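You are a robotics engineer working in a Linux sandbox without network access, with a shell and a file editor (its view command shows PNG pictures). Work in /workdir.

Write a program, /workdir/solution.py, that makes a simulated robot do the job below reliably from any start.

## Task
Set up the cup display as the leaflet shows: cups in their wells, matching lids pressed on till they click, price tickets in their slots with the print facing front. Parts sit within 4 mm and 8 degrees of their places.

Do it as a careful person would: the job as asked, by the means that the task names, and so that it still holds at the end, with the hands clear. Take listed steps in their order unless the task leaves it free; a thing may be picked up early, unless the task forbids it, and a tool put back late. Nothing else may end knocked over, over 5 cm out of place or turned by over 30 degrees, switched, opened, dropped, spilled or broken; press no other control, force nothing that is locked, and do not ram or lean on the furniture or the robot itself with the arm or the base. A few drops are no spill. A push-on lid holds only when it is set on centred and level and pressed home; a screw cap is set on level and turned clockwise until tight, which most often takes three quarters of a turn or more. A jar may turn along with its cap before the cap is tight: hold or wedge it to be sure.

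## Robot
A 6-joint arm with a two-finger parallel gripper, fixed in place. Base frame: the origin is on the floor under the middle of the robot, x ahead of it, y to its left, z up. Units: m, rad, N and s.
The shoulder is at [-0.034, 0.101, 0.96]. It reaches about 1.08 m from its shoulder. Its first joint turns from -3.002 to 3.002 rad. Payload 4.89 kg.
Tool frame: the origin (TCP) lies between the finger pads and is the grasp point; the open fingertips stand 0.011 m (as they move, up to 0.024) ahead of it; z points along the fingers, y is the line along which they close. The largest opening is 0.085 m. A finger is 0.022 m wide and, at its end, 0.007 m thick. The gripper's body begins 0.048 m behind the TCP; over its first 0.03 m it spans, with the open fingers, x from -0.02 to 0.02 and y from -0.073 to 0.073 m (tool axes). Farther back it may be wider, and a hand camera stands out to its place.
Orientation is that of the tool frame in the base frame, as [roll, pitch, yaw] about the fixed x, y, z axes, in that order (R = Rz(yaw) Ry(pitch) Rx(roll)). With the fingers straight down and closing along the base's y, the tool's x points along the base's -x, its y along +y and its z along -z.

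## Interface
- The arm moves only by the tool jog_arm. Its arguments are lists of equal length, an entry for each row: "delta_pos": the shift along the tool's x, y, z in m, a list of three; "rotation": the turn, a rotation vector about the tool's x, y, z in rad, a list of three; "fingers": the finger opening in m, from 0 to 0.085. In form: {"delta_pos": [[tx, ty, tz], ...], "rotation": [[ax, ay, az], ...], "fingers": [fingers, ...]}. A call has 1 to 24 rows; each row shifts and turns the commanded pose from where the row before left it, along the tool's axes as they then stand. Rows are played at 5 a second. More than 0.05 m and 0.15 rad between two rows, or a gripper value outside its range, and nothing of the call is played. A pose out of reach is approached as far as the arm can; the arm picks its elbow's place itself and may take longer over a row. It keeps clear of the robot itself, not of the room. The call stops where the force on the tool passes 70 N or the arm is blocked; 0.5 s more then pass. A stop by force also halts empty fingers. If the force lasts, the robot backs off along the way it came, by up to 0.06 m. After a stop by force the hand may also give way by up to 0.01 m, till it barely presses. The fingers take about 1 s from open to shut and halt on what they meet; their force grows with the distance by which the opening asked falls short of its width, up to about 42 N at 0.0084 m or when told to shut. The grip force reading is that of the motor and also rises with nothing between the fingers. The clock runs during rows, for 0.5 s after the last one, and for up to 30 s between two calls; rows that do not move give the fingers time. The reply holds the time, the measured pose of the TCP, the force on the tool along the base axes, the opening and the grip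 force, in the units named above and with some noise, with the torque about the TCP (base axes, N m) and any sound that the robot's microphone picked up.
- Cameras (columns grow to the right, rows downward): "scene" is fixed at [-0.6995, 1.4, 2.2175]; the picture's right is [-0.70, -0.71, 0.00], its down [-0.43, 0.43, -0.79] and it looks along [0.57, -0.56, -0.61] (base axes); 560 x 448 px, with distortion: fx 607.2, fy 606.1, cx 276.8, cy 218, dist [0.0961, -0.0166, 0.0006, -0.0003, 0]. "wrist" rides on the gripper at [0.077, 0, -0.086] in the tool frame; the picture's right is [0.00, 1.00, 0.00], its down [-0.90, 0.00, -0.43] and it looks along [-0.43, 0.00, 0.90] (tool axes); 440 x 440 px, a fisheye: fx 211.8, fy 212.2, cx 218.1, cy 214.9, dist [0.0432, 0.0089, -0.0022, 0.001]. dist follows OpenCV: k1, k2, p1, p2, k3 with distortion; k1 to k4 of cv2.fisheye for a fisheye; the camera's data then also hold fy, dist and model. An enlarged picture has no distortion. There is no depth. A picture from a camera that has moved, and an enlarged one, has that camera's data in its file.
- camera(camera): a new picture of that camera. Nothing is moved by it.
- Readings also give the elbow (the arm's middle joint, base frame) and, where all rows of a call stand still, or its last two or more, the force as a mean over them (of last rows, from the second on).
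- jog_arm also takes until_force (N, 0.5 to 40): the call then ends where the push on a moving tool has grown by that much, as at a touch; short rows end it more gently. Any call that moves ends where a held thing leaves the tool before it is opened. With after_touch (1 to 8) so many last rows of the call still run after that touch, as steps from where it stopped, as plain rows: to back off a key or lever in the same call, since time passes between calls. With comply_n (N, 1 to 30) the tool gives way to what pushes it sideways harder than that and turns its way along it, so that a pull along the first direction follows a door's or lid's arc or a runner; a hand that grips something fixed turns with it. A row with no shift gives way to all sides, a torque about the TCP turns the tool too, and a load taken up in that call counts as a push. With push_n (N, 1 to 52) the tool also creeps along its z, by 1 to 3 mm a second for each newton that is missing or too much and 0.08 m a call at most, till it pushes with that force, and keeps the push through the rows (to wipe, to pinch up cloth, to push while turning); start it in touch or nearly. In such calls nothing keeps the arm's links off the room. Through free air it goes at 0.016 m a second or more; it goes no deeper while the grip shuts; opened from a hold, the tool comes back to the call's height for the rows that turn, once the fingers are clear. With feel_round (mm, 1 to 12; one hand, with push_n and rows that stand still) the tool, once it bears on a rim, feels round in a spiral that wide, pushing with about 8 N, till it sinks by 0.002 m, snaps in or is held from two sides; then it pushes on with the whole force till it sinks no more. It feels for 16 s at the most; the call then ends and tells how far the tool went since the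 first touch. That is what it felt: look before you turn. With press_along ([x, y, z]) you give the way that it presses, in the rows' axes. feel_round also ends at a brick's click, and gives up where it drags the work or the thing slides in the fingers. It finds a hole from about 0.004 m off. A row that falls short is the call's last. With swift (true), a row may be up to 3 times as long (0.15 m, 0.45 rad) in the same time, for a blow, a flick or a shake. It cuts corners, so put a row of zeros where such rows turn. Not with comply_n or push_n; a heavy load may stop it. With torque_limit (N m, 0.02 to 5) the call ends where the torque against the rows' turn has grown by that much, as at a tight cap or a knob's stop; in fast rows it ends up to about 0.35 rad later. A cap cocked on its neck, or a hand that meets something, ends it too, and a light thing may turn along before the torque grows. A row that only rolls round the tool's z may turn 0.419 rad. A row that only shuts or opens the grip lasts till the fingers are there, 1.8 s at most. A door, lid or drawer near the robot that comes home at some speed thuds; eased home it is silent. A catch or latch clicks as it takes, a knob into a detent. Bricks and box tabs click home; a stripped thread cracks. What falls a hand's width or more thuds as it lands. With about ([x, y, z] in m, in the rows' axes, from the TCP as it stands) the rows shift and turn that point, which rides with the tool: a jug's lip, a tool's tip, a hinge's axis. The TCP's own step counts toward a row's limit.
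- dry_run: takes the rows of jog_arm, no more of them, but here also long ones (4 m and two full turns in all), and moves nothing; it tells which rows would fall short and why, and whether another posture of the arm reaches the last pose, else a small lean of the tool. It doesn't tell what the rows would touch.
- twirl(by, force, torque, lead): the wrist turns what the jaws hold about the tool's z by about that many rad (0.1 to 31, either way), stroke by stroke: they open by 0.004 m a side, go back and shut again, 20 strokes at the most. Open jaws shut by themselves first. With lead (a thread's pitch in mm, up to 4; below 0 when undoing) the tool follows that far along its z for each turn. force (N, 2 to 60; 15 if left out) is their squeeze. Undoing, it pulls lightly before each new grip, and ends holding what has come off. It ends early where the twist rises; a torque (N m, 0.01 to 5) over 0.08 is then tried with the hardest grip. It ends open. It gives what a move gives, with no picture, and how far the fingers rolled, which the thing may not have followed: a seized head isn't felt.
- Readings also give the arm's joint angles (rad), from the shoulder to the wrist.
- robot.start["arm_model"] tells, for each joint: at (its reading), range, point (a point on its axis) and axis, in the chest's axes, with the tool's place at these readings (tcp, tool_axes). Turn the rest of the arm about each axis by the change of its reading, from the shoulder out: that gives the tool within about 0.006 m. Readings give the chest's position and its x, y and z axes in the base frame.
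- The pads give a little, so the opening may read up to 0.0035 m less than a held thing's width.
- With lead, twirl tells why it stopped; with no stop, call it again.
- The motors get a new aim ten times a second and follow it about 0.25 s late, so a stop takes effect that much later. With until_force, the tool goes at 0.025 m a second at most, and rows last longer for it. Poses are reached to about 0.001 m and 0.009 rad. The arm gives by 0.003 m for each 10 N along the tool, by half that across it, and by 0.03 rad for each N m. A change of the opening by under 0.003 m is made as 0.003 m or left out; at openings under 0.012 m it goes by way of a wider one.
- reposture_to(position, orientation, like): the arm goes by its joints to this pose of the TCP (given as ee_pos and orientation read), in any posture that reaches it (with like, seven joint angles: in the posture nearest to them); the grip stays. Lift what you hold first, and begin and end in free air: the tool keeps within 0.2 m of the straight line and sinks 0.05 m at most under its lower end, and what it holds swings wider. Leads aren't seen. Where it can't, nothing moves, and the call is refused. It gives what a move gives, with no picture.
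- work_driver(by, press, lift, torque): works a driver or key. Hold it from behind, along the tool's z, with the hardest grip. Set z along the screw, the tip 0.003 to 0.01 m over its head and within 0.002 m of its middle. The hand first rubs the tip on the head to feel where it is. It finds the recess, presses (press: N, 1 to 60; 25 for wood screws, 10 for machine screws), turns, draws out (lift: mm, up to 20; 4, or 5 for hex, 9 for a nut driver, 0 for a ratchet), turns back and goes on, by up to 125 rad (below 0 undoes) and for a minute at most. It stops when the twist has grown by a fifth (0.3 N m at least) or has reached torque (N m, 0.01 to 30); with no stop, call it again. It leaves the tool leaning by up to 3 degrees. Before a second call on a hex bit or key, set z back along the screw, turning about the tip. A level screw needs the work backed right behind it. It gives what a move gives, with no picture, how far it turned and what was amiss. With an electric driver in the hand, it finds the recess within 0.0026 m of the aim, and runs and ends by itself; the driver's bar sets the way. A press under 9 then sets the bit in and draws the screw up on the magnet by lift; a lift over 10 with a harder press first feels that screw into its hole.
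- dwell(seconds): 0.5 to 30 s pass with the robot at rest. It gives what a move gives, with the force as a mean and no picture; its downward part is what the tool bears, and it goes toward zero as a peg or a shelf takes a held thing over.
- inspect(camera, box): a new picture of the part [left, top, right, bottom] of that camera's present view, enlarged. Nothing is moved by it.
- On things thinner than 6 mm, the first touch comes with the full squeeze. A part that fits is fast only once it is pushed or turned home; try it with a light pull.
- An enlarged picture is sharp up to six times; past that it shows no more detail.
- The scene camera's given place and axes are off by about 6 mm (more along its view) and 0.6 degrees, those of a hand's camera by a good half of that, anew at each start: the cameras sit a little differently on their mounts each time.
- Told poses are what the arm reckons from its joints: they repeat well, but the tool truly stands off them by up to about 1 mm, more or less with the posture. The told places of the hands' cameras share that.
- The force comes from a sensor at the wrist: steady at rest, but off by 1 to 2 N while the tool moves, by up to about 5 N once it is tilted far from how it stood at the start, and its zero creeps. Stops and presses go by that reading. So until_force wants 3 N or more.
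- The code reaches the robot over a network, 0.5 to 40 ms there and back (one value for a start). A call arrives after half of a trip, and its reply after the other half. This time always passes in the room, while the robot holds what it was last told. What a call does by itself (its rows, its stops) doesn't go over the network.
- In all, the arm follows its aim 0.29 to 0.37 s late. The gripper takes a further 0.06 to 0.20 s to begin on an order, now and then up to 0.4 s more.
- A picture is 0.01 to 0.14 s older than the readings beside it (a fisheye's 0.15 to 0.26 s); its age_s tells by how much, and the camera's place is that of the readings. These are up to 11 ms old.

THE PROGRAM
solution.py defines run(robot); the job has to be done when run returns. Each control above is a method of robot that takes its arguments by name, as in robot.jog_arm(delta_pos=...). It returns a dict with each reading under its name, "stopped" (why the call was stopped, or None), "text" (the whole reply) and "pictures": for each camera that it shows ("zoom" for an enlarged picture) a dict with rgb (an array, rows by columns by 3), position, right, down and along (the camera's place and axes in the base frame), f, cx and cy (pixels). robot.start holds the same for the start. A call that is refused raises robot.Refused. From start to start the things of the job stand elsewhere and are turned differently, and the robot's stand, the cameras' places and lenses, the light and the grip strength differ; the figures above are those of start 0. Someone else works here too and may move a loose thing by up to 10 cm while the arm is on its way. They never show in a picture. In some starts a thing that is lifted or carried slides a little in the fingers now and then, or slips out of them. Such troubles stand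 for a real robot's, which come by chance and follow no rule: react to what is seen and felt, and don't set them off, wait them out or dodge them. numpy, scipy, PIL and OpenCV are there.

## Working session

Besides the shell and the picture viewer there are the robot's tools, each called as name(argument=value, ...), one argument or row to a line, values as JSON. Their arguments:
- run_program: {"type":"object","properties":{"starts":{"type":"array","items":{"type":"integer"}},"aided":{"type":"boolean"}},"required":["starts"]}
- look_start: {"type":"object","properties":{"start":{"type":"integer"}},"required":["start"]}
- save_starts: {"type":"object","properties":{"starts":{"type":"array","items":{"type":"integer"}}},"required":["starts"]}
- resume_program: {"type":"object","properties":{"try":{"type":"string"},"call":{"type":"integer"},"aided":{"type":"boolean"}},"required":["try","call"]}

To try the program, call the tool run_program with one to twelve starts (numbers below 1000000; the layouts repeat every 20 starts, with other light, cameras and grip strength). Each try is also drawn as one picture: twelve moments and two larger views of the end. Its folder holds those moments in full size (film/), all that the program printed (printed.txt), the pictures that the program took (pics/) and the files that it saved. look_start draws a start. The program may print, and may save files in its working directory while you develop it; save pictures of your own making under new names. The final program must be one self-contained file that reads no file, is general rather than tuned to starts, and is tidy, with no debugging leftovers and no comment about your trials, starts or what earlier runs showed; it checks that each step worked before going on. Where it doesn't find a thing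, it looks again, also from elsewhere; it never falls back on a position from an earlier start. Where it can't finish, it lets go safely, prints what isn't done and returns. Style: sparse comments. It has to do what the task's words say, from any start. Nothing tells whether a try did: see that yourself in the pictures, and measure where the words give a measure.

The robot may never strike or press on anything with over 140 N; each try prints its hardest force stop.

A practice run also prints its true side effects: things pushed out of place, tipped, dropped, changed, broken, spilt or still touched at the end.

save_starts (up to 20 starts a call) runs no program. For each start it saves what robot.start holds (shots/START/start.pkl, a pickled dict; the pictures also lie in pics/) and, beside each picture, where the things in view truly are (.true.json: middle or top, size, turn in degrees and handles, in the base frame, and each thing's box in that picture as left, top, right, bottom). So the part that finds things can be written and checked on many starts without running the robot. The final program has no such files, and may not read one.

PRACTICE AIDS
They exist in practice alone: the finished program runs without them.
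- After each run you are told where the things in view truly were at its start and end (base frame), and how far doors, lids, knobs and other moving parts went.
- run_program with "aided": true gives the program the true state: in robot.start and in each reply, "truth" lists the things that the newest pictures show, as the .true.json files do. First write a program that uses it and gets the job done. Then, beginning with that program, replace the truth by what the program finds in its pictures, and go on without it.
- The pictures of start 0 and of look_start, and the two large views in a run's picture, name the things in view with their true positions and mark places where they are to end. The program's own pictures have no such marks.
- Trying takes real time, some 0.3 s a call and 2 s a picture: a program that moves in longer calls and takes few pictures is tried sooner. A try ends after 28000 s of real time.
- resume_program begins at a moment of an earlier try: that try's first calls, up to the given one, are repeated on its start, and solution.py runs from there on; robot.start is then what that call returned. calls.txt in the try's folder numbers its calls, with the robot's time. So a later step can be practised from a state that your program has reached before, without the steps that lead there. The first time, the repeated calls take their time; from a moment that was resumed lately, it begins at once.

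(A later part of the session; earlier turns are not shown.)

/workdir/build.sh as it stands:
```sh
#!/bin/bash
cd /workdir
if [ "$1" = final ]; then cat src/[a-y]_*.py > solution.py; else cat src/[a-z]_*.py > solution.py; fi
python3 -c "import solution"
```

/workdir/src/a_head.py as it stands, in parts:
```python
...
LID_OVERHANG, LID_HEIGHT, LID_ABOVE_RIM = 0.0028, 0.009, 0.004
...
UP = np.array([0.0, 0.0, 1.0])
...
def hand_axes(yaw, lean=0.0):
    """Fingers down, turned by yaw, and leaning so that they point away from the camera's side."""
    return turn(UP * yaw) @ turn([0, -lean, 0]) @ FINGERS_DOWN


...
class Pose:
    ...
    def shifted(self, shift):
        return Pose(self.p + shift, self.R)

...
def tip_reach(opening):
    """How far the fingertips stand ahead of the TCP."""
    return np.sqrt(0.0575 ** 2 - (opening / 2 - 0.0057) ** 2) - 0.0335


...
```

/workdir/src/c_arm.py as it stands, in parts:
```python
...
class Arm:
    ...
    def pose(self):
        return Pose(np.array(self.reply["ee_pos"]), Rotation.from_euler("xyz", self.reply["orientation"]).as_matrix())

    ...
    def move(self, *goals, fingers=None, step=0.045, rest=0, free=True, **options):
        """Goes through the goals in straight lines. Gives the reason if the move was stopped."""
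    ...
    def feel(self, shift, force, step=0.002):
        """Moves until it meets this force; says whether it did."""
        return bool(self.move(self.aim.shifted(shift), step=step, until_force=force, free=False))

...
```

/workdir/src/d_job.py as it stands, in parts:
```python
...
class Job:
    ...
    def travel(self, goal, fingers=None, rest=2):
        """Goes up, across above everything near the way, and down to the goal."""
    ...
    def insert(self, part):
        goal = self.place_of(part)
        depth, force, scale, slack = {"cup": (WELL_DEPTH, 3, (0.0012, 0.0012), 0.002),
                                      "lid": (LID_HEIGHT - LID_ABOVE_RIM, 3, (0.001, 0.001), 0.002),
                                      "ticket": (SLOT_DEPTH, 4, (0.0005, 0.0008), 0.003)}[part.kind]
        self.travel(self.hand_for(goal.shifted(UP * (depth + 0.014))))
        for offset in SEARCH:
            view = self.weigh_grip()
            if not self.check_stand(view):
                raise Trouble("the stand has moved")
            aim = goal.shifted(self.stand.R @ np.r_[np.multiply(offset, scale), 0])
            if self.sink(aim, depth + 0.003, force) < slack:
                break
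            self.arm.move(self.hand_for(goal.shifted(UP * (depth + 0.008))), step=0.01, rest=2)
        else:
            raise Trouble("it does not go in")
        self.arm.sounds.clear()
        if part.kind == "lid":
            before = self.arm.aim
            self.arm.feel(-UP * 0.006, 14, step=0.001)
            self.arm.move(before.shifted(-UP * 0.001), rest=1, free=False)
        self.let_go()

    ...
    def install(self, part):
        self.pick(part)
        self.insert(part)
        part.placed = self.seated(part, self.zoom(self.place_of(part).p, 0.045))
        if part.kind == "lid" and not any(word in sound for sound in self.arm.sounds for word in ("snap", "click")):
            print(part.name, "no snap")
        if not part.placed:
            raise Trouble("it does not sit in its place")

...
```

View /workdir/runs/008_start1/film.png

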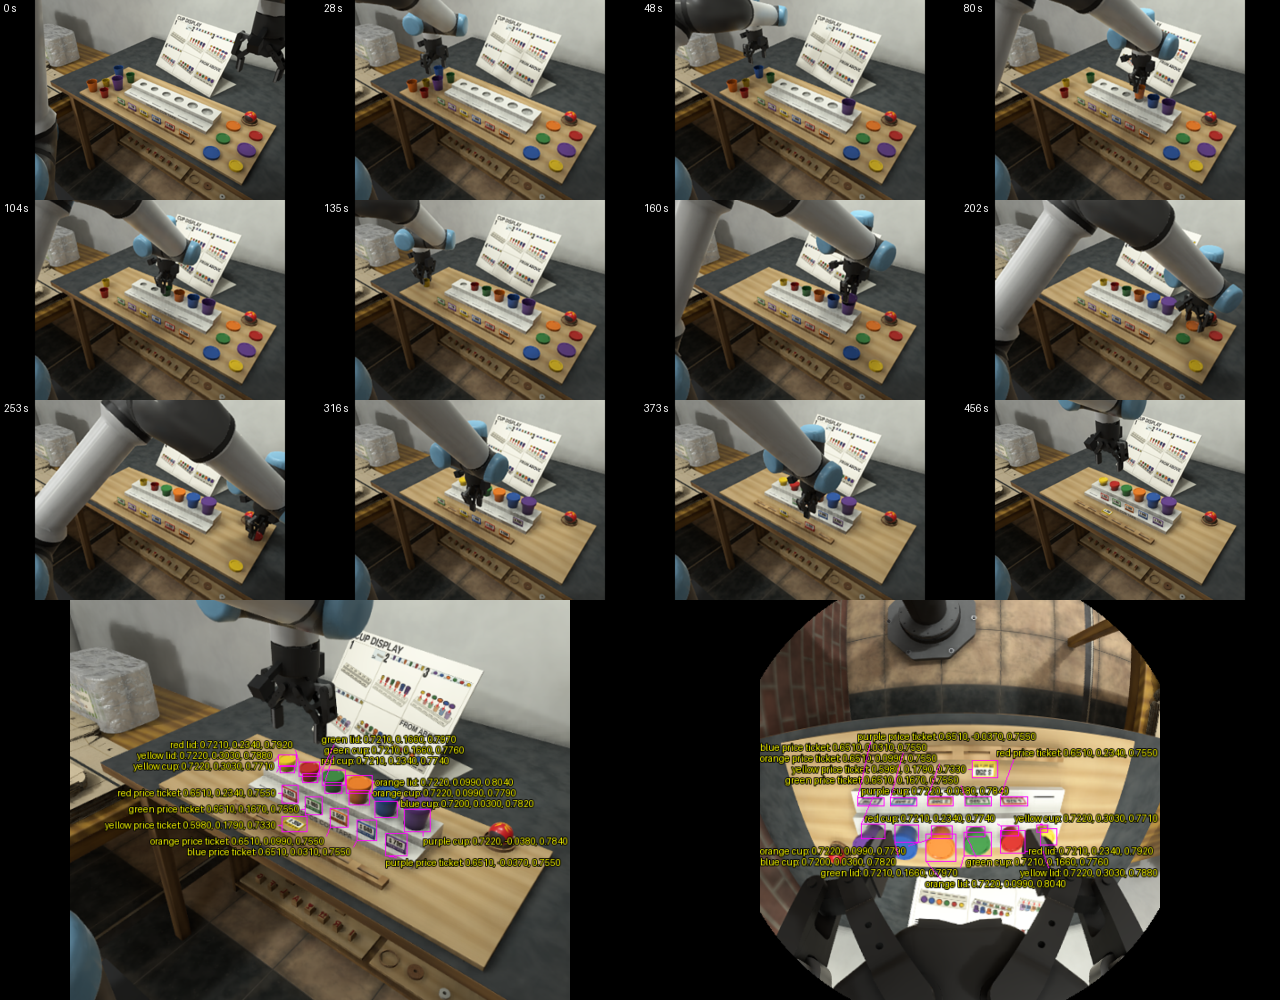

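```bash
cd /workdir; cat runs/008_start2/printed.txt | head -80
```

```text
  [17 25s] survey [771.12 181.76 733.53] [-0.   0.3 -0. ] mount [ 1.58  1.03 -0.2  -5.42  0.65  2.07] hue 33.6
yc:[706 540] rc:[607 475] gc:[790 457] oc:[621 539] bc:[791 540] pc:[706 457] yl:[ 615 -178] rl:[ 790 -178] gl:[702 -93] ol:[789 -93] bl:[615 -93] pl:[ 703 -178] yt:[617 214] rt:[618  84] gt:None ot:[617  18] bt:[618 150] pt:[618 280] clutter [([858.0, -128.0], 34), ([871.0, -128.0], 25), ([851.0, -128.0], 36), ([540.0, -239.0], 25), ([540.0, -272.0], 23), ([858.0, -112.0], 40)]
  [19 28s] confirm purple cup True sup 0.82 [706.02 456.21 763.71] [ 0.  0. -0.]
  [22 34s] pick purple cup w 0.0536 f 20 yaw -90 in_hand [ 0.28 -0.   33.39] [-127.2 -127.2    0.2]
  [24 38s] weigh_grip w 0.0536 sup [0.78, 0.77] change [ 0.66  1.04 -0.69] [ 0.1 -0.2 -0. ]
  [28 44s] sink short 0.9 off [-0.26 -0.56] F [0.3, -0.3, 1.3]
  [31 47s] seated purple cup True sup 0.83 [-0.87 -0.8   0.58] [ 0.6 -0.1 -0. ]
  [33 51s] confirm blue cup True sup 0.88 [790.86 539.74 761.28] [ 0.   0.  -0.3]
  [36 56s] pick blue cup w 0.0508 f 20 yaw -30 in_hand [ 2.75 -0.   31.1 ] [-124.3 -124.3    6.3]
  [38 61s] weigh_grip w 0.0508 sup [0.78, 0.78] change [ 0.85  0.79 -0.84] [ 0.2 -0.2 -0. ]
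  [40 65s] sink short 1.1 off [ 0.3  -0.06] F [0.7, 0.2, 0.3]
  [43 68s] seated blue cup True sup 0.81 [ 0.14 -0.54  0.36] [ 0.6 -0.1 -0. ]
  [45 72s] confirm orange cup True sup 0.79 [620.85 539.4  759.04] [ 0.  -0.   0.4]
  [48 77s] pick orange cup w 0.0476 f 20 yaw -90 in_hand [ 0.51  0.   28.96] [-127.2 -127.2    0.3]
  [50 82s] weigh_grip w 0.0476 sup [0.79, 0.8] change [1.18 0.79 0.04] [ 0.  -0.3 -0. ]
  [53 86s] sink short 0.6 off [ 0.13 -0.21] F [-0.1, 0.5, 0.9]
  [56 90s] seated orange cup True sup 0.78 [-0.27 -1.04  0.06] [ 0.1  0.1 -0. ]
  [58 93s] confirm green cup True sup 0.86 [791.02 456.78 755.63] [0.  0.  0.4]
  [61 98s] pick green cup w 0.0436 f 20 yaw -90 in_hand [ 0.3  -0.   27.17] [127.2 127.2   0.2]
  [63 101s] weigh_grip w 0.0436 sup [0.8, 0.81] change [ 0.24  0.71 -0.63] [-0.1 -0.2 -0. ]
  [67 107s] sink short 0.6 off [-0.06 -0.27] F [-0.1, 0.2, 0.7]
  [70 110s] seated green cup True sup 0.81 [-0.06 -1.06  0.18] [ 0.6 -0.4 -0. ]
  [72 113s] confirm red cup True sup 0.86 [606.68 474.53 753.2 ] [ 0. -0. -0.]
  [75 118s] pick red cup w 0.0384 f 19 yaw -90 in_hand [-0.65  0.   25.  ] [127.2 127.2   0.2]
  [77 122s] weigh_grip w 0.0384 sup [0.82, 0.83] change [ 1.05  1.09 -0.75] [-0.  -0.2  0. ]
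  [79 125s] sink short 1.1 off [-0.32  0.17] F [-0.3, 0.2, 1.0]
  [82 129s] seated red cup True sup 0.82 [-0.73 -1.01  0.42] [ 0.3 -0.4 -0. ]
  [84 132s] confirm yellow cup True sup 0.79 [705.76 539.66 750.72] [-0.  -0.  -0.6]
  [87 137s] pick yellow cup w 0.0368 f 20 yaw -90 in_hand [-0.35 -0.   23.08] [127.1 127.1   0.3]
  [89 140s] weigh_grip w 0.0368 sup [0.77, 0.75] change [-0.52  0.58  0.62] [-0.2 -0.2  0. ]
  [93 146s] sink short -0.3 off [0.32 0.89] F [-0.8, 0.0, 1.1]
  [96 150s] seated yellow cup True sup 0.78 [-0.01  1.05  0.04] [-0.2 -0.3  0. ]
  [99 155s] confirm purple lid True sup 0.99 [ 702.54 -178.78  737.8 ] [-0.  0. -0.]
  [103 163s] pick purple lid w 0.0596 f 25 yaw -90 in_hand [ 0.64 -0.   17.  ] [-127.1 -127.1    0.4]
  [105 166s] weigh_grip w 0.0596 sup [0.98, 0.98] change [0.21 0.91 0.24] [-0.1 -0.5  0. ]
  [109 171s] sink short -0.3 off [-0.22 -0.1 ] F [-0.2, 0.4, 1.8]
   ! 110 172.9 [0.7701, 0.0096, 0.8305] None snap
  [114 178s] seated purple lid True sup 0.99 [ 0.09  0.16 -0.97] [-0.2 -0.   0. ]
  [116 180s] confirm blue lid True sup 0.97 [615.73 -93.9  737.63] [-0. -0. -0.]
  [119 187s] pick blue lid w 0.0564 f 26 yaw -90 in_hand [ 0.25  0.   17.17] [-127.2 -127.2    0.2]
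  [121 190s] weigh_grip w 0.0564 sup [0.98, 0.98] change [0.22 0.76 0.17] [-0.  -0.8 -0. ]
  [125 195s] sink short -0.1 off [0.63 0.43] F [-0.5, 0.2, 1.7]
   ! 126 197.2 [0.7719, 0.0791, 0.8255] None snap
  [130 202s] seated blue lid True sup 0.97 [-0.25  0.76 -1.44] [-0.8 -0.1  0. ]
  [132 205s] confirm orange lid True sup 0.99 [789.99 -93.49 737.83] [-0.  -0.   0.4]
  [135 211s] pick orange lid w 0.0532 f 25 yaw -30 in_hand [ 0.19 -0.   17.67] [-127.2 -127.2    0.1]
  [137 215s] weigh_grip w 0.0532 sup [0.98, 0.98] change [0.69 0.82 0.14] [ 0.2 -0.9  0. ]
  [139 218s] sink short -0.9 off [0.17 0.14] F [-0.2, -0.5, 2.5]
   ! 140 219.8 [0.7706, 0.1458, 0.821] None snap
  [144 224s] seated orange lid True sup 0.98 [-0.34  0.63 -1.83] [-0.2 -0.2  0. ]
  [146 227s] confirm green lid True sup 0.95 [702.46 -93.65 737.56] [ 0.   0.  -0.5]
  [150 234s] pick green lid w 0.0496 f 26 yaw -90 in_hand [ 0.15  0.   18.74] [-127.3 -127.3    0. ]
  [152 238s] weigh_grip w 0.0496 sup [0.99, 0.99] change [-0.02  0.59 -0.46] [-0.1 -1.1 -0. ]
  [156 244s] sink short -0.3 off [0.68 0.19] F [-0.3, -0.5, 1.0]
   ! 157 245.5 [0.7714, 0.2142, 0.8156] None snap
  [161 250s] seated green lid True sup 0.91 [-0.36  0.36 -1.54] [-0.8 -0.   0. ]
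  [163 253s] confirm red lid True sup 0.94 [ 789.42 -178.61  737.67] [ 0.   0.  -0.1]
  [166 260s] pick red lid w 0.0456 f 26 yaw -110 in_hand [-0.44  0.   18.43] [-127.2 -127.2    0.1]
  [168 264s] weigh_grip w 0.0456 sup [0.98, 0.96] change [0.16 1.19 0.06] [-0.  -0.9  0. ]
  [170 268s] sink short -0.1 off [0.13 0.17] F [-0.1, -0.9, 1.8]
   ! 171 270.1 [0.7698, 0.2823, 0.8109] None snap
  [175 276s] seated red lid True sup 0.99 [-0.07 -0.07 -1.25] [-0.8 -0.1  0. ]
  [177 279s] confirm yellow lid True sup 1.00 [ 615.96 -178.43  737.73] [-0.  -0.  -0.1]
  [180 286s] pick yellow lid w 0.0424 f 26 yaw -40 in_hand [ 0.2  -0.   19.77] [127.2 127.2   0.1]
  [182 291s] weigh_grip w 0.0424 sup [0.98, 0.98] change [0.67 0.59 0.01] [ 0.  -0.9 -0. ]
  [185 295s] sink short -0.7 off [ 0.47 -0.21] F [0.0, -0.5, 1.9]
  [190 302s] seated yellow lid True sup 1.00 [ 0.63  0.34 -0.28] [-0.4 -0.3  0. ]
yellow lid no snap
  [192 304s] confirm purple ticket True sup 0.82 [617.78 279.5  753.4 ] [0.  0.  0.1]
  [195 309s] pick purple ticket w 0.0020 f 26 yaw -90 in_hand [-0.53  0.   33.99] [-127.2 -127.2    0.1]
  [197 313s] weigh_grip w 0.0020 sup [0.33, 0.45] change [-0.06  0.54  0.74] [-1.7  0.2  0. ]
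  [199 316s] sink short -1.0 off [ 0.49 -0.09] F [-0.1, -0.5, 1.3]
  [202 319s] seated purple ticket True sup 0.50 [ 0.09 -0.   -0.33] [ 0.1  1.3 -1.2]
  [205 323s] confirm blue ticket True sup 0.94 [617.4  149.15 753.35] [0.1 0.1 0.1]
  [208 328s] pick blue ticket w 0.0020 f 27 yaw -90 in_hand [ 0.53 -0.   34.25] [-127.2 -127.2    0.2]
  [210 331s] weigh_grip w 0.0020 sup [0.93, 0.5] change [-1.04  0.77  0.14] [0.6 0.2 0. ]
  [212 335s] sink short -0.9 off [ 0.1  -0.47] F [-0.1, -0.2, 0.8]
  [215 338s] seated blue ticket True sup 1.00 [ 0.14  0.49 -0.52] [ 0.1 -0.1  0. ]
  [218 342s] confirm orange ticket True sup 0.83 [617.26  18.34 753.39] [ 0.   0.2 -0.1]
  [222 348s] pick orange ticket w 0.0020 f 26 yaw -90 in_hand [ 0.47 -0.   33.51] [127.2 127.2   0.1]
```

```bash
cd /workdir; cat > rec.py <<'EOF'
import pickle,sys,numpy as np
def load(r): return pickle.load(open(f'/workdir/runs/{r}/rec.pkl','rb'))
def show(R,a,b):
    for i in range(a,min(b,len(R))):
        n,kw,rep=R[i]
        if n=='jog_arm':
            d=np.array(kw['delta_pos']).sum(0)*1e3
            o={k:v for k,v in kw.items() if k not in('delta_pos','rotation','fingers')}
            print(i,'t%.1f'%rep['t'],'rows',len(kw['delta_pos']),'d',d.round(1),'f%.4f'%kw['fingers'][-1],o,'->',(np.array(rep['ee_pos'])*1e3).round(1),'F',rep['contact_force'],'T',rep['wrist_torque'],'w',rep['opening'],rep['finger_force'],(rep['stopped'] or '')[:60],rep.get('heard') or '')
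        else: print(i,n,kw)
if __name__=='__main__':
    R=load(sys.argv[1])
    for a,b in zip(sys.argv[2::2],sys.argv[3::2]): show(R,int(a),int(b)); print()
EOF
python3 rec.py 008_start1 104 110 121 127 137 143 153 159 168 174 183 189 260 268; python3 rec.py 008_start2 108 114 138 144 184 190
```

```text
104 t161.6 rows 2 d [-0.3 -0.3 11. ] f0.0516 {} -> [721.6 -38.7 839.1] F [0.3, -0.1, 0.4] T [0.02, 0.06, 0.0] w 0.0595 20.7  
105 t163.6 rows 6 d [-0.1  0.  11. ] f0.0516 {'until_force': 3} -> [721.9 -38.7 831.4] F [0.4, 0.0, 1.3] T [-0.02, 0.05, 0.0] w 0.0595 20.5 stopped in row 6: the force on the tool changed by as much a 
106 t165.4 rows 6 d [-0.  0.  6.] f0.0516 {'until_force': 14} -> [722.5 -38.9 830.5] F [-0.7, 0.1, 10.4] T [0.04, 0.09, 0.0] w 0.0595 20.9  
107 t166.5 rows 2 d [ 0. -0. -5.] f0.0516 {} -> [721.9 -38.8 831. ] F [0.4, -0.4, 2.5] T [0.04, 0.03, 0.0] w 0.0595 20.8  
108 t168.2 rows 3 d [0. 0. 0.] f0.0716 {} -> [721.7 -38.8 830.1] F [0.2, -0.4, 0.5] T [0.05, 0.02, -0.01] w 0.0717 0.0  
109 t170.1 rows 6 d [  0.3  -0.  -40. ] f0.0716 {} -> [721.9 -38.8 870. ] F [0.6, -0.3, -0.4] T [0.04, 0.08, -0.03] w 0.0717 0.0  

121 t186.6 rows 2 d [-0.2 -0.6 -0. ] f0.0486 {} -> [719.9  29.  835.2] F [0.1, -0.3, 0.1] T [0.05, 0.02, -0.01] w 0.0563 20.6  
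122 t188.7 rows 6 d [-0.1  0.  11. ] f0.0486 {'until_force': 3} -> [720.   28.6 826.4] F [0.5, -0.4, 1.2] T [0.03, 0.06, 0.0] w 0.0563 20.8 stopped in row 6: the force on the tool changed by as much a 
123 t190.6 rows 6 d [-0.  0.  6.] f0.0486 {'until_force': 14} -> [721.1  28.6 824.7] F [-0.4, 0.0, 10.2] T [0.03, 0.12, -0.01] w 0.0563 20.8  snap
124 t191.7 rows 2 d [ 0. -0. -5.] f0.0486 {} -> [720.2  28.8 825.4] F [0.9, -0.5, 0.9] T [0.05, -0.02, 0.0] w 0.0563 20.5  
125 t193.2 rows 3 d [0. 0. 0.] f0.0686 {} -> [720.2  28.8 825.4] F [0.2, -0.5, 0.1] T [0.08, 0.02, 0.0] w 0.0689 0.0  
126 t195.0 rows 6 d [  0.2  -0.  -40. ] f0.0686 {} -> [720.4  28.8 865.1] F [0.2, 0.0, -0.5] T [-0.01, 0.0, -0.03] w 0.0689 0.0  

137 t211.1 rows 2 d [0.1 0.6 0. ] f0.0456 {} -> [721.6  97.3 831.6] F [0.2, -0.5, 0.1] T [0.07, 0.01, -0.02] w 0.0532 19.9  
138 t213.3 rows 6 d [-0.2 -0.  11. ] f0.0456 {'until_force': 3} -> [721.5  97.3 822.8] F [0.7, -0.5, 1.2] T [0.02, 0.09, 0.0] w 0.0532 20.3 stopped in row 6: the force on the tool changed by as much a 
139 t215.1 rows 6 d [-0.1 -0.   6. ] f0.0456 {'until_force': 14} -> [722.3  97.1 822. ] F [-0.5, -0.3, 10.9] T [0.05, 0.11, -0.01] w 0.0532 20.3  
140 t216.2 rows 2 d [ 0.1  0.  -5. ] f0.0456 {} -> [722.2  97.4 822.5] F [0.6, -0.8, 3.2] T [0.04, 0.11, 0.0] w 0.0532 20.3  
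141 t217.9 rows 3 d [0. 0. 0.] f0.0656 {} -> [722.2  97.4 821.6] F [0.4, 0.2, 0.5] T [-0.03, 0.06, 0.0] w 0.0655 0.0  
142 t219.8 rows 6 d [  0.6   0.  -40. ] f0.0656 {} -> [721.8  97.2 861.5] F [0.6, -0.2, -0.9] T [0.02, 0.09, -0.02] w 0.0655 0.1  

153 t235.7 rows 2 d [-0.3  0.3 -0. ] f0.0416 {} -> [721.2 164.6 826.2] F [0.4, -0.5, 0.0] T [0.06, 0.07, -0.01] w 0.0497 21.0  
154 t237.7 rows 6 d [-0.1  0.  11. ] f0.0416 {'until_force': 3} -> [721.7 164.4 817.6] F [0.1, -0.6, 1.3] T [0.06, -0.01, 0.0] w 0.0497 20.8 stopped in row 6: the force on the tool changed by as much a 
155 t239.6 rows 6 d [-0.1  0.   6. ] f0.0416 {'until_force': 14} -> [721.9 164.8 815.6] F [-1.2, -0.2, 11.6] T [0.1, 0.02, 0.0] w 0.0497 21.1  snap
156 t240.6 rows 2 d [ 0.1 -0.  -5. ] f0.0416 {} -> [720.9 164.8 816.4] F [0.4, -0.1, 1.2] T [0.03, 0.07, 0.0] w 0.0497 20.5  
157 t242.1 rows 3 d [0. 0. 0.] f0.0616 {} -> [720.9 164.8 816.4] F [0.2, -0.2, 0.3] T [0.05, 0.05, 0.0] w 0.0616 0.0  
158 t244.0 rows 6 d [  0.5  -0.  -40. ] f0.0616 {} -> [720.9 164.3 856.6] F [0.6, -0.2, -0.4] T [0.03, 0.1, -0.03] w 0.0616 0.0  

168 t260.2 rows 2 d [0.3 0.5 0. ] f0.0376 {} -> [721.9 232.  820.5] F [0.1, -0.5, 0.1] T [0.06, 0.03, 0.0] w 0.0455 20.7  
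169 t262.2 rows 6 d [-0.2  0.  11. ] f0.0376 {'until_force': 3} -> [721.8 232.  812.4] F [0.4, -0.4, 1.4] T [0.05, 0.04, -0.01] w 0.0455 20.3 stopped in row 6: the force on the tool changed by as much a 
170 t264.1 rows 6 d [-0.1  0.   6. ] f0.0376 {'until_force': 14} -> [722.2 231.7 810.9] F [-0.4, 0.1, 10.0] T [0.03, 0.1, -0.01] w 0.0455 20.2  snap
171 t265.1 rows 2 d [ 0.1 -0.  -5. ] f0.0376 {} -> [721.7 232.7 811.4] F [0.6, -0.4, 1.6] T [0.01, 0.03, 0.0] w 0.0455 20.2  
172 t266.6 rows 3 d [0. 0. 0.] f0.0576 {} -> [721.7 232.7 811.4] F [0.4, -0.2, 0.3] T [0.03, 0.06, 0.01] w 0.0577 0.1  
173 t268.5 rows 6 d [  0.6  -0.1 -40. ] f0.0576 {} -> [721.8 232.  851.6] F [0.1, 0.0, -0.5] T [-0.01, 0.02, -0.02] w 0.0577 0.2  

183 t285.7 rows 2 d [-0.5 -0.5 -0. ] f0.0346 {} -> [721.8 301.7 817.1] F [0.2, -0.2, 0.0] T [0.04, 0.03, -0.01] w 0.0423 19.9  
184 t287.8 rows 6 d [-0.1  0.  11. ] f0.0346 {'until_force': 3} -> [722.  301.7 808.7] F [0.5, 0.0, 1.8] T [0.0, 0.04, 0.0] w 0.0423 20.6 stopped in row 6: the force on the tool changed by as much a 
185 t289.7 rows 6 d [-0.1  0.   6. ] f0.0346 {'until_force': 14} -> [722.6 301.9 807.6] F [0.0, 0.3, 10.4] T [0.04, 0.04, 0.0] w 0.0423 20.1  
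186 t290.8 rows 2 d [ 0.1 -0.  -5. ] f0.0346 {} -> [722.2 301.8 808.1] F [0.3, -0.1, 3.1] T [0.04, 0.06, -0.01] w 0.0423 20.5  
187 t292.3 rows 3 d [0. 0. 0.] f0.0546 {} -> [722.2 301.7 807.1] F [0.5, -0.5, 0.3] T [0.07, 0.06, -0.02] w 0.0549 0.0  
188 t294.1 rows 6 d [  0.5  -0.  -40. ] f0.0546 {} -> [722.1 301.8 847.1] F [0.4, -0.2, -0.6] T [0.03, 0.06, -0.02] w 0.0549 0.1  

260 inspect {'camera': 'wrist', 'box': [163, 157, 272, 265]}
261 t395.8 rows 2 d [-0.2 -0.2 15.1] f0.0140 {} -> [567.8 164.1 817.5] F [0.8, -0.3, 0.3] T [0.04, 0.11, -0.01] w 0.0136 0.1  
262 t397.9 rows 7 d [ 0.  -0.  30.1] f0.0140 {'until_force': 5} -> [568.  163.8 787.2] F [0.4, -0.4, 0.1] T [0.05, 0.07, 0.01] w 0.0136 0.1  
263 t399.7 rows 4 d [0. 0. 0.] f0.0000 {} -> [568.  163.8 787.2] F [0.3, -0.6, 0.1] T [0.07, 0.08, 0.0] w 0.0021 15.1  
264 t401.6 rows 12 d [137.3  84.  -27.5] f0.0000 {} -> [621.4 251.3 866.2] F [0.5, -0.4, 0.3] T [0.08, 0.07, -0.02] w 0.0 17.3 stopped in row 7: the held thing left the tool; the commande 
265 t403.3 rows 3 d [0. 0. 0.] f0.0065 {} -> [621.4 251.2 866.2] F [0.3, -0.8, 0.2] T [0.12, 0.04, -0.02] w 0.0059 0.1  
266 t405.2 rows 6 d [ -0.2  -0.1 -40. ] f0.0065 {} -> [621.2 251.1 906.5] F [0.3, -0.3, -0.1] T [0.05, 0.05, -0.03] w 0.0059 0.1  
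267 t408.9 rows 15 d [ 12.  -22.3 -69. ] f0.0850 {} -> [588.  251.  972.9] F [0.8, -1.4, -0.6] T [0.22, 0.07, 0.04] w 0.0851 0.0  

108 t168.9 rows 2 d [ 0.  -0.5  0. ] f0.0516 {} -> [769.5   9.7 840.6] F [-0.6, 0.4, 0.7] T [-0.05, -0.08, 0.01] w 0.0596 25.5  
109 t171.0 rows 6 d [ 0.   0.1 11. ] f0.0516 {'until_force': 3} -> [769.5  10.2 832. ] F [-0.2, 0.4, 1.8] T [-0.06, -0.09, 0.01] w 0.0596 25.2 stopped in row 6: the force on the tool changed by as much a 
110 t172.9 rows 6 d [0. 0. 6.] f0.0516 {'until_force': 14} -> [770.1   9.6 830.5] F [-0.2, 0.9, 11.1] T [0.0, -0.06, 0.0] w 0.0596 25.4  snap
111 t174.0 rows 2 d [-0. -0. -5.] f0.0516 {} -> [769.7  10.2 830.8] F [1.7, -0.3, 1.0] T [-0.07, -0.14, 0.01] w 0.0596 25.1  
112 t175.7 rows 3 d [0. 0. 0.] f0.0716 {} -> [769.3  10.2 830.7] F [-0.3, 0.4, 0.5] T [-0.05, -0.04, 0.0] w 0.0716 0.0  
113 t177.6 rows 6 d [ -0.1  -0.2 -40. ] f0.0716 {} -> [769.   10.2 870.4] F [-0.3, 0.2, 0.0] T [-0.04, -0.03, 0.0] w 0.0716 0.1  

138 t216.0 rows 2 d [-0.9 -0.6 11.1] f0.0456 {} -> [770.5 145.9 832.1] F [-0.4, 0.0, 0.1] T [0.0, -0.04, 0.02] w 0.0532 25.5  
139 t217.9 rows 6 d [-0.1  0.  11. ] f0.0456 {'until_force': 3} -> [770.5 145.9 822.4] F [-0.2, -0.5, 2.5] T [0.02, 0.0, 0.01] w 0.0532 25.2  
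140 t219.8 rows 6 d [-0.1  0.   6. ] f0.0456 {'until_force': 14} -> [770.6 145.8 821. ] F [-2.0, 0.2, 12.0] T [-0.04, 0.07, 0.01] w 0.0532 25.4  snap
141 t220.9 rows 2 d [ 0.1 -0.  -5. ] f0.0456 {} -> [769.8 146.1 821.3] F [0.1, -0.2, 3.2] T [-0.04, -0.1, 0.01] w 0.0532 25.6  
142 t222.6 rows 3 d [0. 0. 0.] f0.0656 {} -> [770.  146.2 819.8] F [-0.4, -0.1, 0.7] T [0.01, -0.06, 0.02] w 0.0664 0.1  
143 t224.4 rows 6 d [  0.5  -0.  -40. ] f0.0656 {} -> [769.5 145.6 860.2] F [-0.8, -0.4, -0.2] T [0.05, -0.11, 0.01] w 0.0664 0.0  

184 t293.1 rows 2 d [0.3 0.4 0. ] f0.0346 {} -> [771.2 351.5 817. ] F [-0.8, 0.0, 0.4] T [0.0, -0.13, 0.02] w 0.0424 25.3  
185 t295.1 rows 6 d [-0.2  0.  11. ] f0.0346 {'until_force': 3} -> [771.2 351.  808.5] F [0.0, -0.5, 1.9] T [0.05, -0.01, 0.01] w 0.0424 25.6 stopped in row 6: the force on the tool changed by as much a 
186 t297.0 rows 6 d [-0.1  0.   6. ] f0.0346 {'until_force': 14} -> [771.5 351.4 807.7] F [-0.7, -1.6, 9.3] T [0.11, 0.03, 0.01] w 0.0424 26.1  
187 t298.1 rows 2 d [ 0.1 -0.  -5. ] f0.0346 {} -> [771.6 351.5 808.2] F [-0.4, -1.4, 3.1] T [0.03, -0.05, 0.01] w 0.0424 26.1  
188 t299.6 rows 3 d [0. 0. 0.] f0.0546 {} -> [771.2 352.3 807.4] F [-0.4, -0.2, 0.5] T [0.02, -0.04, 0.0] w 0.0544 0.0  
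189 t301.5 rows 6 d [  0.7  -0.1 -40. ] f0.0546 {} -> [771.6 351.2 847.4] F [-0.5, -0.7, 0.5] T [0.08, -0.06, -0.02] w 0.0544 0.1  
```

```bash
cd /workdir; python3 - <<'EOF'
s=open('src/d_job.py').read()
s=s.replace("""            self.arm.feel(-UP * 0.006, 14, step=0.001)
""","""            self.arm.feel(-UP * 0.009, 16, step=0.0015)
""")
s=s.replace("""        if part.kind == "lid" and not any(word in sound for sound in self.arm.sounds for word in ("snap", "click")):
            print(part.name, "no snap")
""","""        if part.kind == "lid" and part.placed and not self.arm.sounds:
            print(part.name, "no snap")
            top = part.pose(UP * LID_HEIGHT / 2)
            hand = Pose(top + UP * (tip_reach(0.02) + 0.004), hand_axes(self.stand.yaw - np.pi / 2))
            self.travel(hand.shifted(UP * 0.015), 0.02)
            self.arm.move(hand, step=0.01)
            self.arm.feel(-UP * 0.018, 22)
            print("  top press", self.arm.reply["contact_force"], self.arm.sounds)
            self.arm.move(hand.shifted(UP * 0.03), step=0.012, rest=1)
""")
open('src/d_job.py','w').write(s)
EOF
./build.sh
```

```text
(no output)
```

run_program(
  starts=[3,4,5,6,7,8,9,10,11,12,13,15],
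)

```text
start 3: the program ran to its end; ended at 437 s after 290 calls; force stops 0; side effects: none; picture: runs/009_start3/film.png
truly, at the start (base frame, m): yellow cup middle [0.705, 0.34, 0.749], turned -90.0 degrees; red cup middle [0.62, 0.257, 0.752], turned -90.0 degrees; green cup middle [0.782, 0.272, 0.754], turned -169.0 degrees; orange cup middle [0.62, 0.34, 0.757], turned -90.0 degrees; blue cup middle [0.79, 0.34, 0.76], turned -90.0 degrees; purple cup middle [0.705, 0.257, 0.762], turned -90.0 degrees; yellow price ticket middle [0.617, 0.015, 0.752], turned -90.0 degrees; red price ticket middle [0.617, -0.116, 0.752], turned -90.0 degrees; green price ticket middle [0.617, 0.145, 0.752], turned -90.0 degrees; orange price ticket middle [0.617, -0.181, 0.752], turned -90.0 degrees; blue price ticket middle [0.617, -0.051, 0.752], turned -90.0 degrees; purple price ticket middle [0.617, 0.08, 0.752], turned -90.0 degrees; yellow lid middle [0.615, -0.378, 0.737], turned -90.0 degrees; red lid middle [0.795, -0.364, 0.737], turned -81.0 degrees; green lid middle [0.702, -0.293, 0.737], turned -90.0 degrees; orange lid middle [0.789, -0.293, 0.737], turned -90.0 degrees
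truly, at the end (base frame, m): yellow cup middle [0.771, 0.151, 0.771], turned -90.0 degrees; red cup middle [0.77, 0.084, 0.774], turned -92.0 degrees; green cup middle [0.772, 0.015, 0.776], turned -169.0 degrees; orange cup middle [0.772, -0.053, 0.779], turned -92.0 degrees; blue cup middle [0.771, -0.121, 0.782], turned -90.0 degrees; purple cup middle [0.772, -0.187, 0.784], turned -90.0 degrees; yellow price ticket middle [0.701, 0.152, 0.755], turned -90.0 degrees; red price ticket middle [0.701, 0.084, 0.755], turned -90.0 degrees; green price ticket middle [0.701, 0.017, 0.755], turned -90.0 degrees; orange price ticket middle [0.701, -0.052, 0.755], turned -90.0 degrees; blue price ticket middle [0.701, -0.12, 0.755], turned -90.0 degrees; purple price ticket middle [0.701, -0.187, 0.755], turned -90.0 degrees; yellow lid middle [0.771, 0.151, 0.787], turned -90.0 degrees; red lid middle [0.77, 0.084, 0.792], turned -56.0 degrees; green lid middle [0.772, 0.015, 0.797], turned -90.0 degrees; orange lid middle [0.772, -0.053, 0.803], turned -150.0 degrees
yaw -90 in_hand [-0.39  0.   33.5 ] [127.2 127.2   0.1]
  [216 331s] weigh_grip w 0.0020 sup [0.86, 0.4] change [-0.53  0.07  0.45] [-0.1  0.2  0. ]
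  [218 335s] sink short -1.0 off [ 0.37 -0.42] F [0.3, -0.1, 0.5]
  [221 338s] seated purple ticket True sup 1.00 [ 0.34 -0.36 -1.07] [ 0.7 -0.1 -0. ]
  [224 342s] confirm blue ticket True sup 1.00 [616.7  -50.24 752.5 ] [0.  0.1 0. ]
  [227 346s] pick blue ticket w 0.0020 f 15 yaw -90 in_hand [-0.21 -0.   34.1 ] [127.2 127.2   0.1]
  [229 349s] weigh_grip w 0.0020 sup [0.79, 0.75] change [-0.17  0.25  0.42] [-0.1  0.3  0. ]
  [231 353s] sink short -0.9 off [ 0.21 -0.62] F [0.7, -0.1, 0.8]
  [234 356s] seated blue ticket True sup 1.00 [ 0.34 -0.15 -0.31] [ 0.2 -0.2  0.1]
  [237 360s] confirm orange ticket True sup 1.00 [ 616.79 -180.37  752.5 ] [ 0.   0.1 -0. ]
  [240 364s] pick orange ticket w 0.0020 f 15 yaw -90 in_hand [ 0.    0.   33.31] [-127.2 -127.2    0.1]
  [242 368s] weigh_grip w 0.0020 sup [0.83, 0.86] change [-0.42  0.19  0.55] [-0.1  0.4  0. ]
  [244 371s] sink short -0.8 off [ 0.44 -0.1 ] F [0.8, -0.3, 0.6]
  [247 374s] seated orange ticket True sup 1.00 [ 0.12  0.23 -0.14] [ 0.  -0.1  0. ]
  [250 378s] confirm green ticket True sup 1.00 [616.78 145.79 752.43] [0.  0.2 0. ]
  [253 382s] pick green ticket w 0.0020 f 15 yaw -90 in_hand [ 0.09  0.   33.87] [-127.2 -127.2    0.2]
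  [255 385s] weigh_grip w 0.0020 sup [0.9, 0.87] change [-0.37  0.36  0.46] [-0.2  0.2  0. ]
  [258 390s] sink short -0.6 off [0.43 0.11] F [-0.2, 0.1, 0.5]
  [261 393s] seated green ticket True sup 0.85 [-0.    0.5  -0.27] [-0.  -0.4  0.2]
  [264 397s] confirm red ticket True sup 1.00 [ 616.72 -115.37  752.35] [ 0.1 -0.1  0.2]
  [267 402s] pick red ticket w 0.0020 f 15 yaw -90 in_hand [-0.   -0.   33.85] [-127.2 -127.2    0.2]
  [269 405s] weigh_grip w 0.0020 sup [0.77, 0.74] change [-0.52 -0.06  0.36] [-0.1  0.1  0. ]
  [271 408s] sink short -0.9 off [0.26 0.03] F [0.5, 0.6, 1.0]
  [274 412s] seated red ticket True sup 1.00 [ 0.13  0.49 -0.34] [ 0.  -0.2  0. ]
  [277 415s] confirm yellow ticket True sup 1.00 [616.65  15.26 752.36] [ 0.   0.3 -0.1]
  [280 420s] pick yellow ticket w 0.0020 f 15 yaw -90 in_hand [ 0.36 -0.   34.14] [-127.2 -127.2    0.2]
  [282 423s] weigh_grip w 0.0020 sup [0.82, 0.82] change [-0.23 -0.19  0.24] [ 0.   0.2 -0. ]
  [285 428s] sink short -0.5 off [ 0.86 -0.42] F [0.2, 0.6, 1.0]
  [288 431s] seated yellow ticket True sup 1.00 [ 0.75 -0.15 -0.14] [ 0.1 -0.1  0. ]
The display is set up.
cpu 6.9 s

start 4: the program ran to its end; ended at 439 s after 289 calls; force stops 0; side effects: none; picture: runs/009_start4/film.png
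truly, at the start (base frame, m): yellow cup middle [0.605, 0.44, 0.749], turned -90.0 degrees; red cup middle [0.502, 0.344, 0.752], turned 43.0 degrees; green cup middle [0.69, 0.357, 0.754], turned -90.0 degrees; orange cup middle [0.52, 0.44, 0.757], turned -90.0 degrees; blue cup middle [0.69, 0.44, 0.76], turned -90.0 degrees; purple cup middle [0.605, 0.357, 0.762], turned -90.0 degrees; yellow price ticket middle [0.517, 0.115, 0.752], turned -90.0 degrees; red price ticket middle [0.517, -0.016, 0.752], turned -90.0 degrees; green price ticket middle [0.517, 0.245, 0.752], turned -90.0 degrees; orange price ticket middle [0.517, -0.081, 0.752], turned -90.0 degrees; blue price ticket middle [0.517, 0.049, 0.752], turned -90.0 degrees; purple price ticket middle [0.517, 0.18, 0.752], turned -90.0 degrees; yellow lid middle [0.515, -0.278, 0.737], turned -90.0 degrees; red lid middle [0.689, -0.278, 0.737], turned -90.0 degrees; green lid middle [0.602, -0.193, 0.737], turned -90.0 degrees; orange lid middle [0.689, -0.193, 0.737], turned -90.0 degrees
truly, at the end (base frame, m): yellow cup middle [0.672, 0.251, 0.771], turned -90.0 degrees; red cup middle [0.671, 0.183, 0.774], turned 44.0 degrees; green cup middle [0.67, 0.115, 0.776], turned -90.0 degrees; orange cup middle [0.671, 0.048, 0.779], turned -89.0 degrees; blue cup middle [0.67, -0.021, 0.782], turned -90.0 degrees; purple cup middle [0.671, -0.088, 0.784], turned -90.0 degrees; yellow price ticket middle [0.601, 0.252, 0.755], turned -90.0 degrees; red price ticket middle [0.601, 0.184, 0.755], turned -90.0 degrees; green price ticket middle [0.601, 0.116, 0.755], turned -90.0 degrees; orange price ticket middle [0.601, 0.048, 0.755], turned -90.0 degrees; blue price ticket middle [0.601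, -0.02, 0.755], turned -90.0 degrees; purple price ticket middle [0.601, -0.087, 0.755], turned -90.0 degrees; yellow lid middle [0.672, 0.251, 0.787], turned -90.0 degrees; red lid middle [0.671, 0.183, 0.792], turned -80.0 degrees; green lid middle [0.67, 0.115, 0.797], turned -90.0 degrees; orange lid middle [0.671, 0.048, 0.803], turned -149.0 degrees
9] [ 0.2 -0.3  0.1]
  [215 329s] confirm orange ticket True sup 1.00 [515.86 -81.04 752.76] [ 0.   0.1 -0.1]
  [218 334s] pick orange ticket w 0.0021 f 23 yaw -90 in_hand [ 0.06 -0.   34.54] [-127.3 -127.3    0. ]
  [220 337s] weigh_grip w 0.0021 sup [0.7, 0.67] change [-0.38 -0.4   0.17] [ 0.2  0.1 -0. ]
  [222 341s] sink short -0.5 off [0.18 0.08] F [0.5, 0.1, 1.6]
  [225 345s] seated orange ticket True sup 0.95 [ 0.61  0.23 -0.49] [0.1 1.7 0.1]
  [228 348s] confirm green ticket True sup 1.00 [515.65 244.95 752.81] [ 0.  0. -0.]
  [232 354s] pick green ticket w 0.0021 f 22 yaw -90 in_hand [-0.65 -0.   33.69] [-127.3 -127.3    0. ]
  [234 357s] weigh_grip w 0.0021 sup [0.7, 0.68] change [-0.15 -0.32  0.43] [ 0.2  0.1 -0.1]
  [237 362s] sink short -0.4 off [ 0.82 -0.01] F [0.1, 0.2, 0.9]
  [240 365s] seated green ticket False sup 0.34 [-0.49 -1.12  0.71] [0.  1.  0.2]
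green ticket: it does not sit in its place
  [245 375s] confirm green ticket False sup 0.32 [599.48 115.33 756.09] [-0.   0.9 -1.3]
  [245 375s] confirm green ticket True sup 0.81 [600.64 114.92 752.89] [-0.   2.3  0. ]
  [248 380s] pick green ticket w 0.0021 f 23 yaw -90 in_hand [ 0.38 -0.   33.41] [-127.2 -127.2    0.1]
  [250 382s] weigh_grip w 0.0021 sup [0.73, 0.45] change [-0.33 -0.81 -0.12] [-0.   0.5 -0. ]
  [254 386s] sink short 5.2 off [-0.53 -0.06] F [0.3, 0.3, 1.3]
  [256 388s] weigh_grip w 0.0021 sup [0.64, 0.82] change [ 1.05  0.08 -2.01] [ 0.  -0.2  0. ]
  [258 391s] sink short -1.0 off [ 0.11 -0.03] F [0.3, -0.1, 1.0]
  [261 395s] seated green ticket True sup 0.97 [-0.11  0.03 -0.32] [ 0.1 -0.3  0.2]
  [264 399s] confirm red ticket True sup 1.00 [516.03 -15.89 752.68] [ 0.1 -0.3  0.3]
  [267 404s] pick red ticket w 0.0021 f 23 yaw -90 in_hand [-0.42  0.   33.62] [-127.2 -127.2    0.2]
  [269 407s] weigh_grip w 0.0021 sup [0.71, 0.73] change [-0.28 -0.06  0.21] [ 0.1  0.1 -0. ]
  [271 411s] sink short -0.8 off [0.79 0.37] F [0.5, -0.1, 1.0]
  [274 414s] seated red ticket True sup 1.00 [-0.11  0.66 -0.51] [ 0.  -0.2 -0.2]
  [277 418s] confirm yellow ticket True sup 1.00 [515.66 114.73 752.69] [ 0.   0.2 -0.1]
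  [280 423s] pick yellow ticket w 0.0021 f 22 yaw -90 in_hand [ 0.19 -0.   33.91] [127.3 127.3   0. ]
  [282 426s] weigh_grip w 0.0021 sup [0.75, 0.7] change [-0.81 -0.31 -0.1 ] [ 0.  -0.  -0.1]
  [284 430s] sink short -0.5 off [0.2  0.06] F [0.4, 0.1, 1.1]
  [287 433s] seated yellow ticket True sup 1.00 [-0.09  0.57 -0.07] [-0.1 -0.2  0.2]
The display is set up.
cpu 7.0 s

start 5: the program ran to its end; ended at 407 s after 270 calls; force stops 0; side effects: none; picture: runs/009_start5/film.png
truly, at the start (base frame, m): yellow cup middle [0.555, 0.49, 0.749], turned -90.0 degrees; red cup middle [0.47, 0.407, 0.752], turned -90.0 degrees; green cup middle [0.64, 0.407, 0.754], turned -90.0 degrees; orange cup middle [0.47, 0.49, 0.757], turned -90.0 degrees; blue cup middle [0.64, 0.49, 0.76], turned -90.0 degrees; purple cup middle [0.555, 0.407, 0.762], turned -90.0 degrees; yellow price ticket middle [0.467, 0.165, 0.752], turned -90.0 degrees; red price ticket middle [0.467, 0.034, 0.752], turned -90.0 degrees; green price ticket middle [0.467, 0.295, 0.752], turned -90.0 degrees; orange price ticket middle [0.467, -0.031, 0.752], turned -90.0 degrees; blue price ticket middle [0.467, 0.099, 0.752], turned -90.0 degrees; purple price ticket middle [0.467, 0.23, 0.752], turned -90.0 degrees; yellow lid middle [0.465, -0.228, 0.737], turned -90.0 degrees; red lid middle [0.631, -0.246, 0.737], turned 141.0 degrees; green lid middle [0.552, -0.143, 0.737], turned -90.0 degrees; orange lid middle [0.639, -0.143, 0.737], turned -90.0 degrees
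truly, at the end (base frame, m): yellow cup middle [0.622, 0.303, 0.771], turned -89.0 degrees; red cup middle [0.621, 0.233, 0.774], turned -90.0 degrees; green cup middle [0.621, 0.166, 0.776], turned -89.0 degrees; orange cup middle [0.62, 0.098, 0.779], turned -90.0 degrees; blue cup middle [0.621, 0.03, 0.782], turned -88.0 degrees; purple cup middle [0.621, -0.038, 0.784], turned -90.0 degrees; yellow price ticket middle [0.551, 0.302, 0.755], turned -90.0 degrees; red price ticket middle [0.551, 0.235, 0.755], turned -90.0 degrees; green price ticket middle [0.551, 0.166, 0.755], turned -90.0 degrees; orange price ticket middle [0.551, 0.098, 0.755], turned -90.0 degrees; blue price ticket middle [0.551, 0.031, 0.755], turned -90.0 degrees; purple price ticket middle [0.551, -0.037, 0.755], turned -90.0 degrees; yellow lid middle [0.622, 0.303, 0.787], turned -149.0 degrees; red lid middle [0.621, 0.233, 0.792], turned 141.0 degrees; green lid middle [0.621, 0.166, 0.797], turned -90.0 degrees; orange lid middle [0.62, 0.098, 0.803], turned -147.0 degrees
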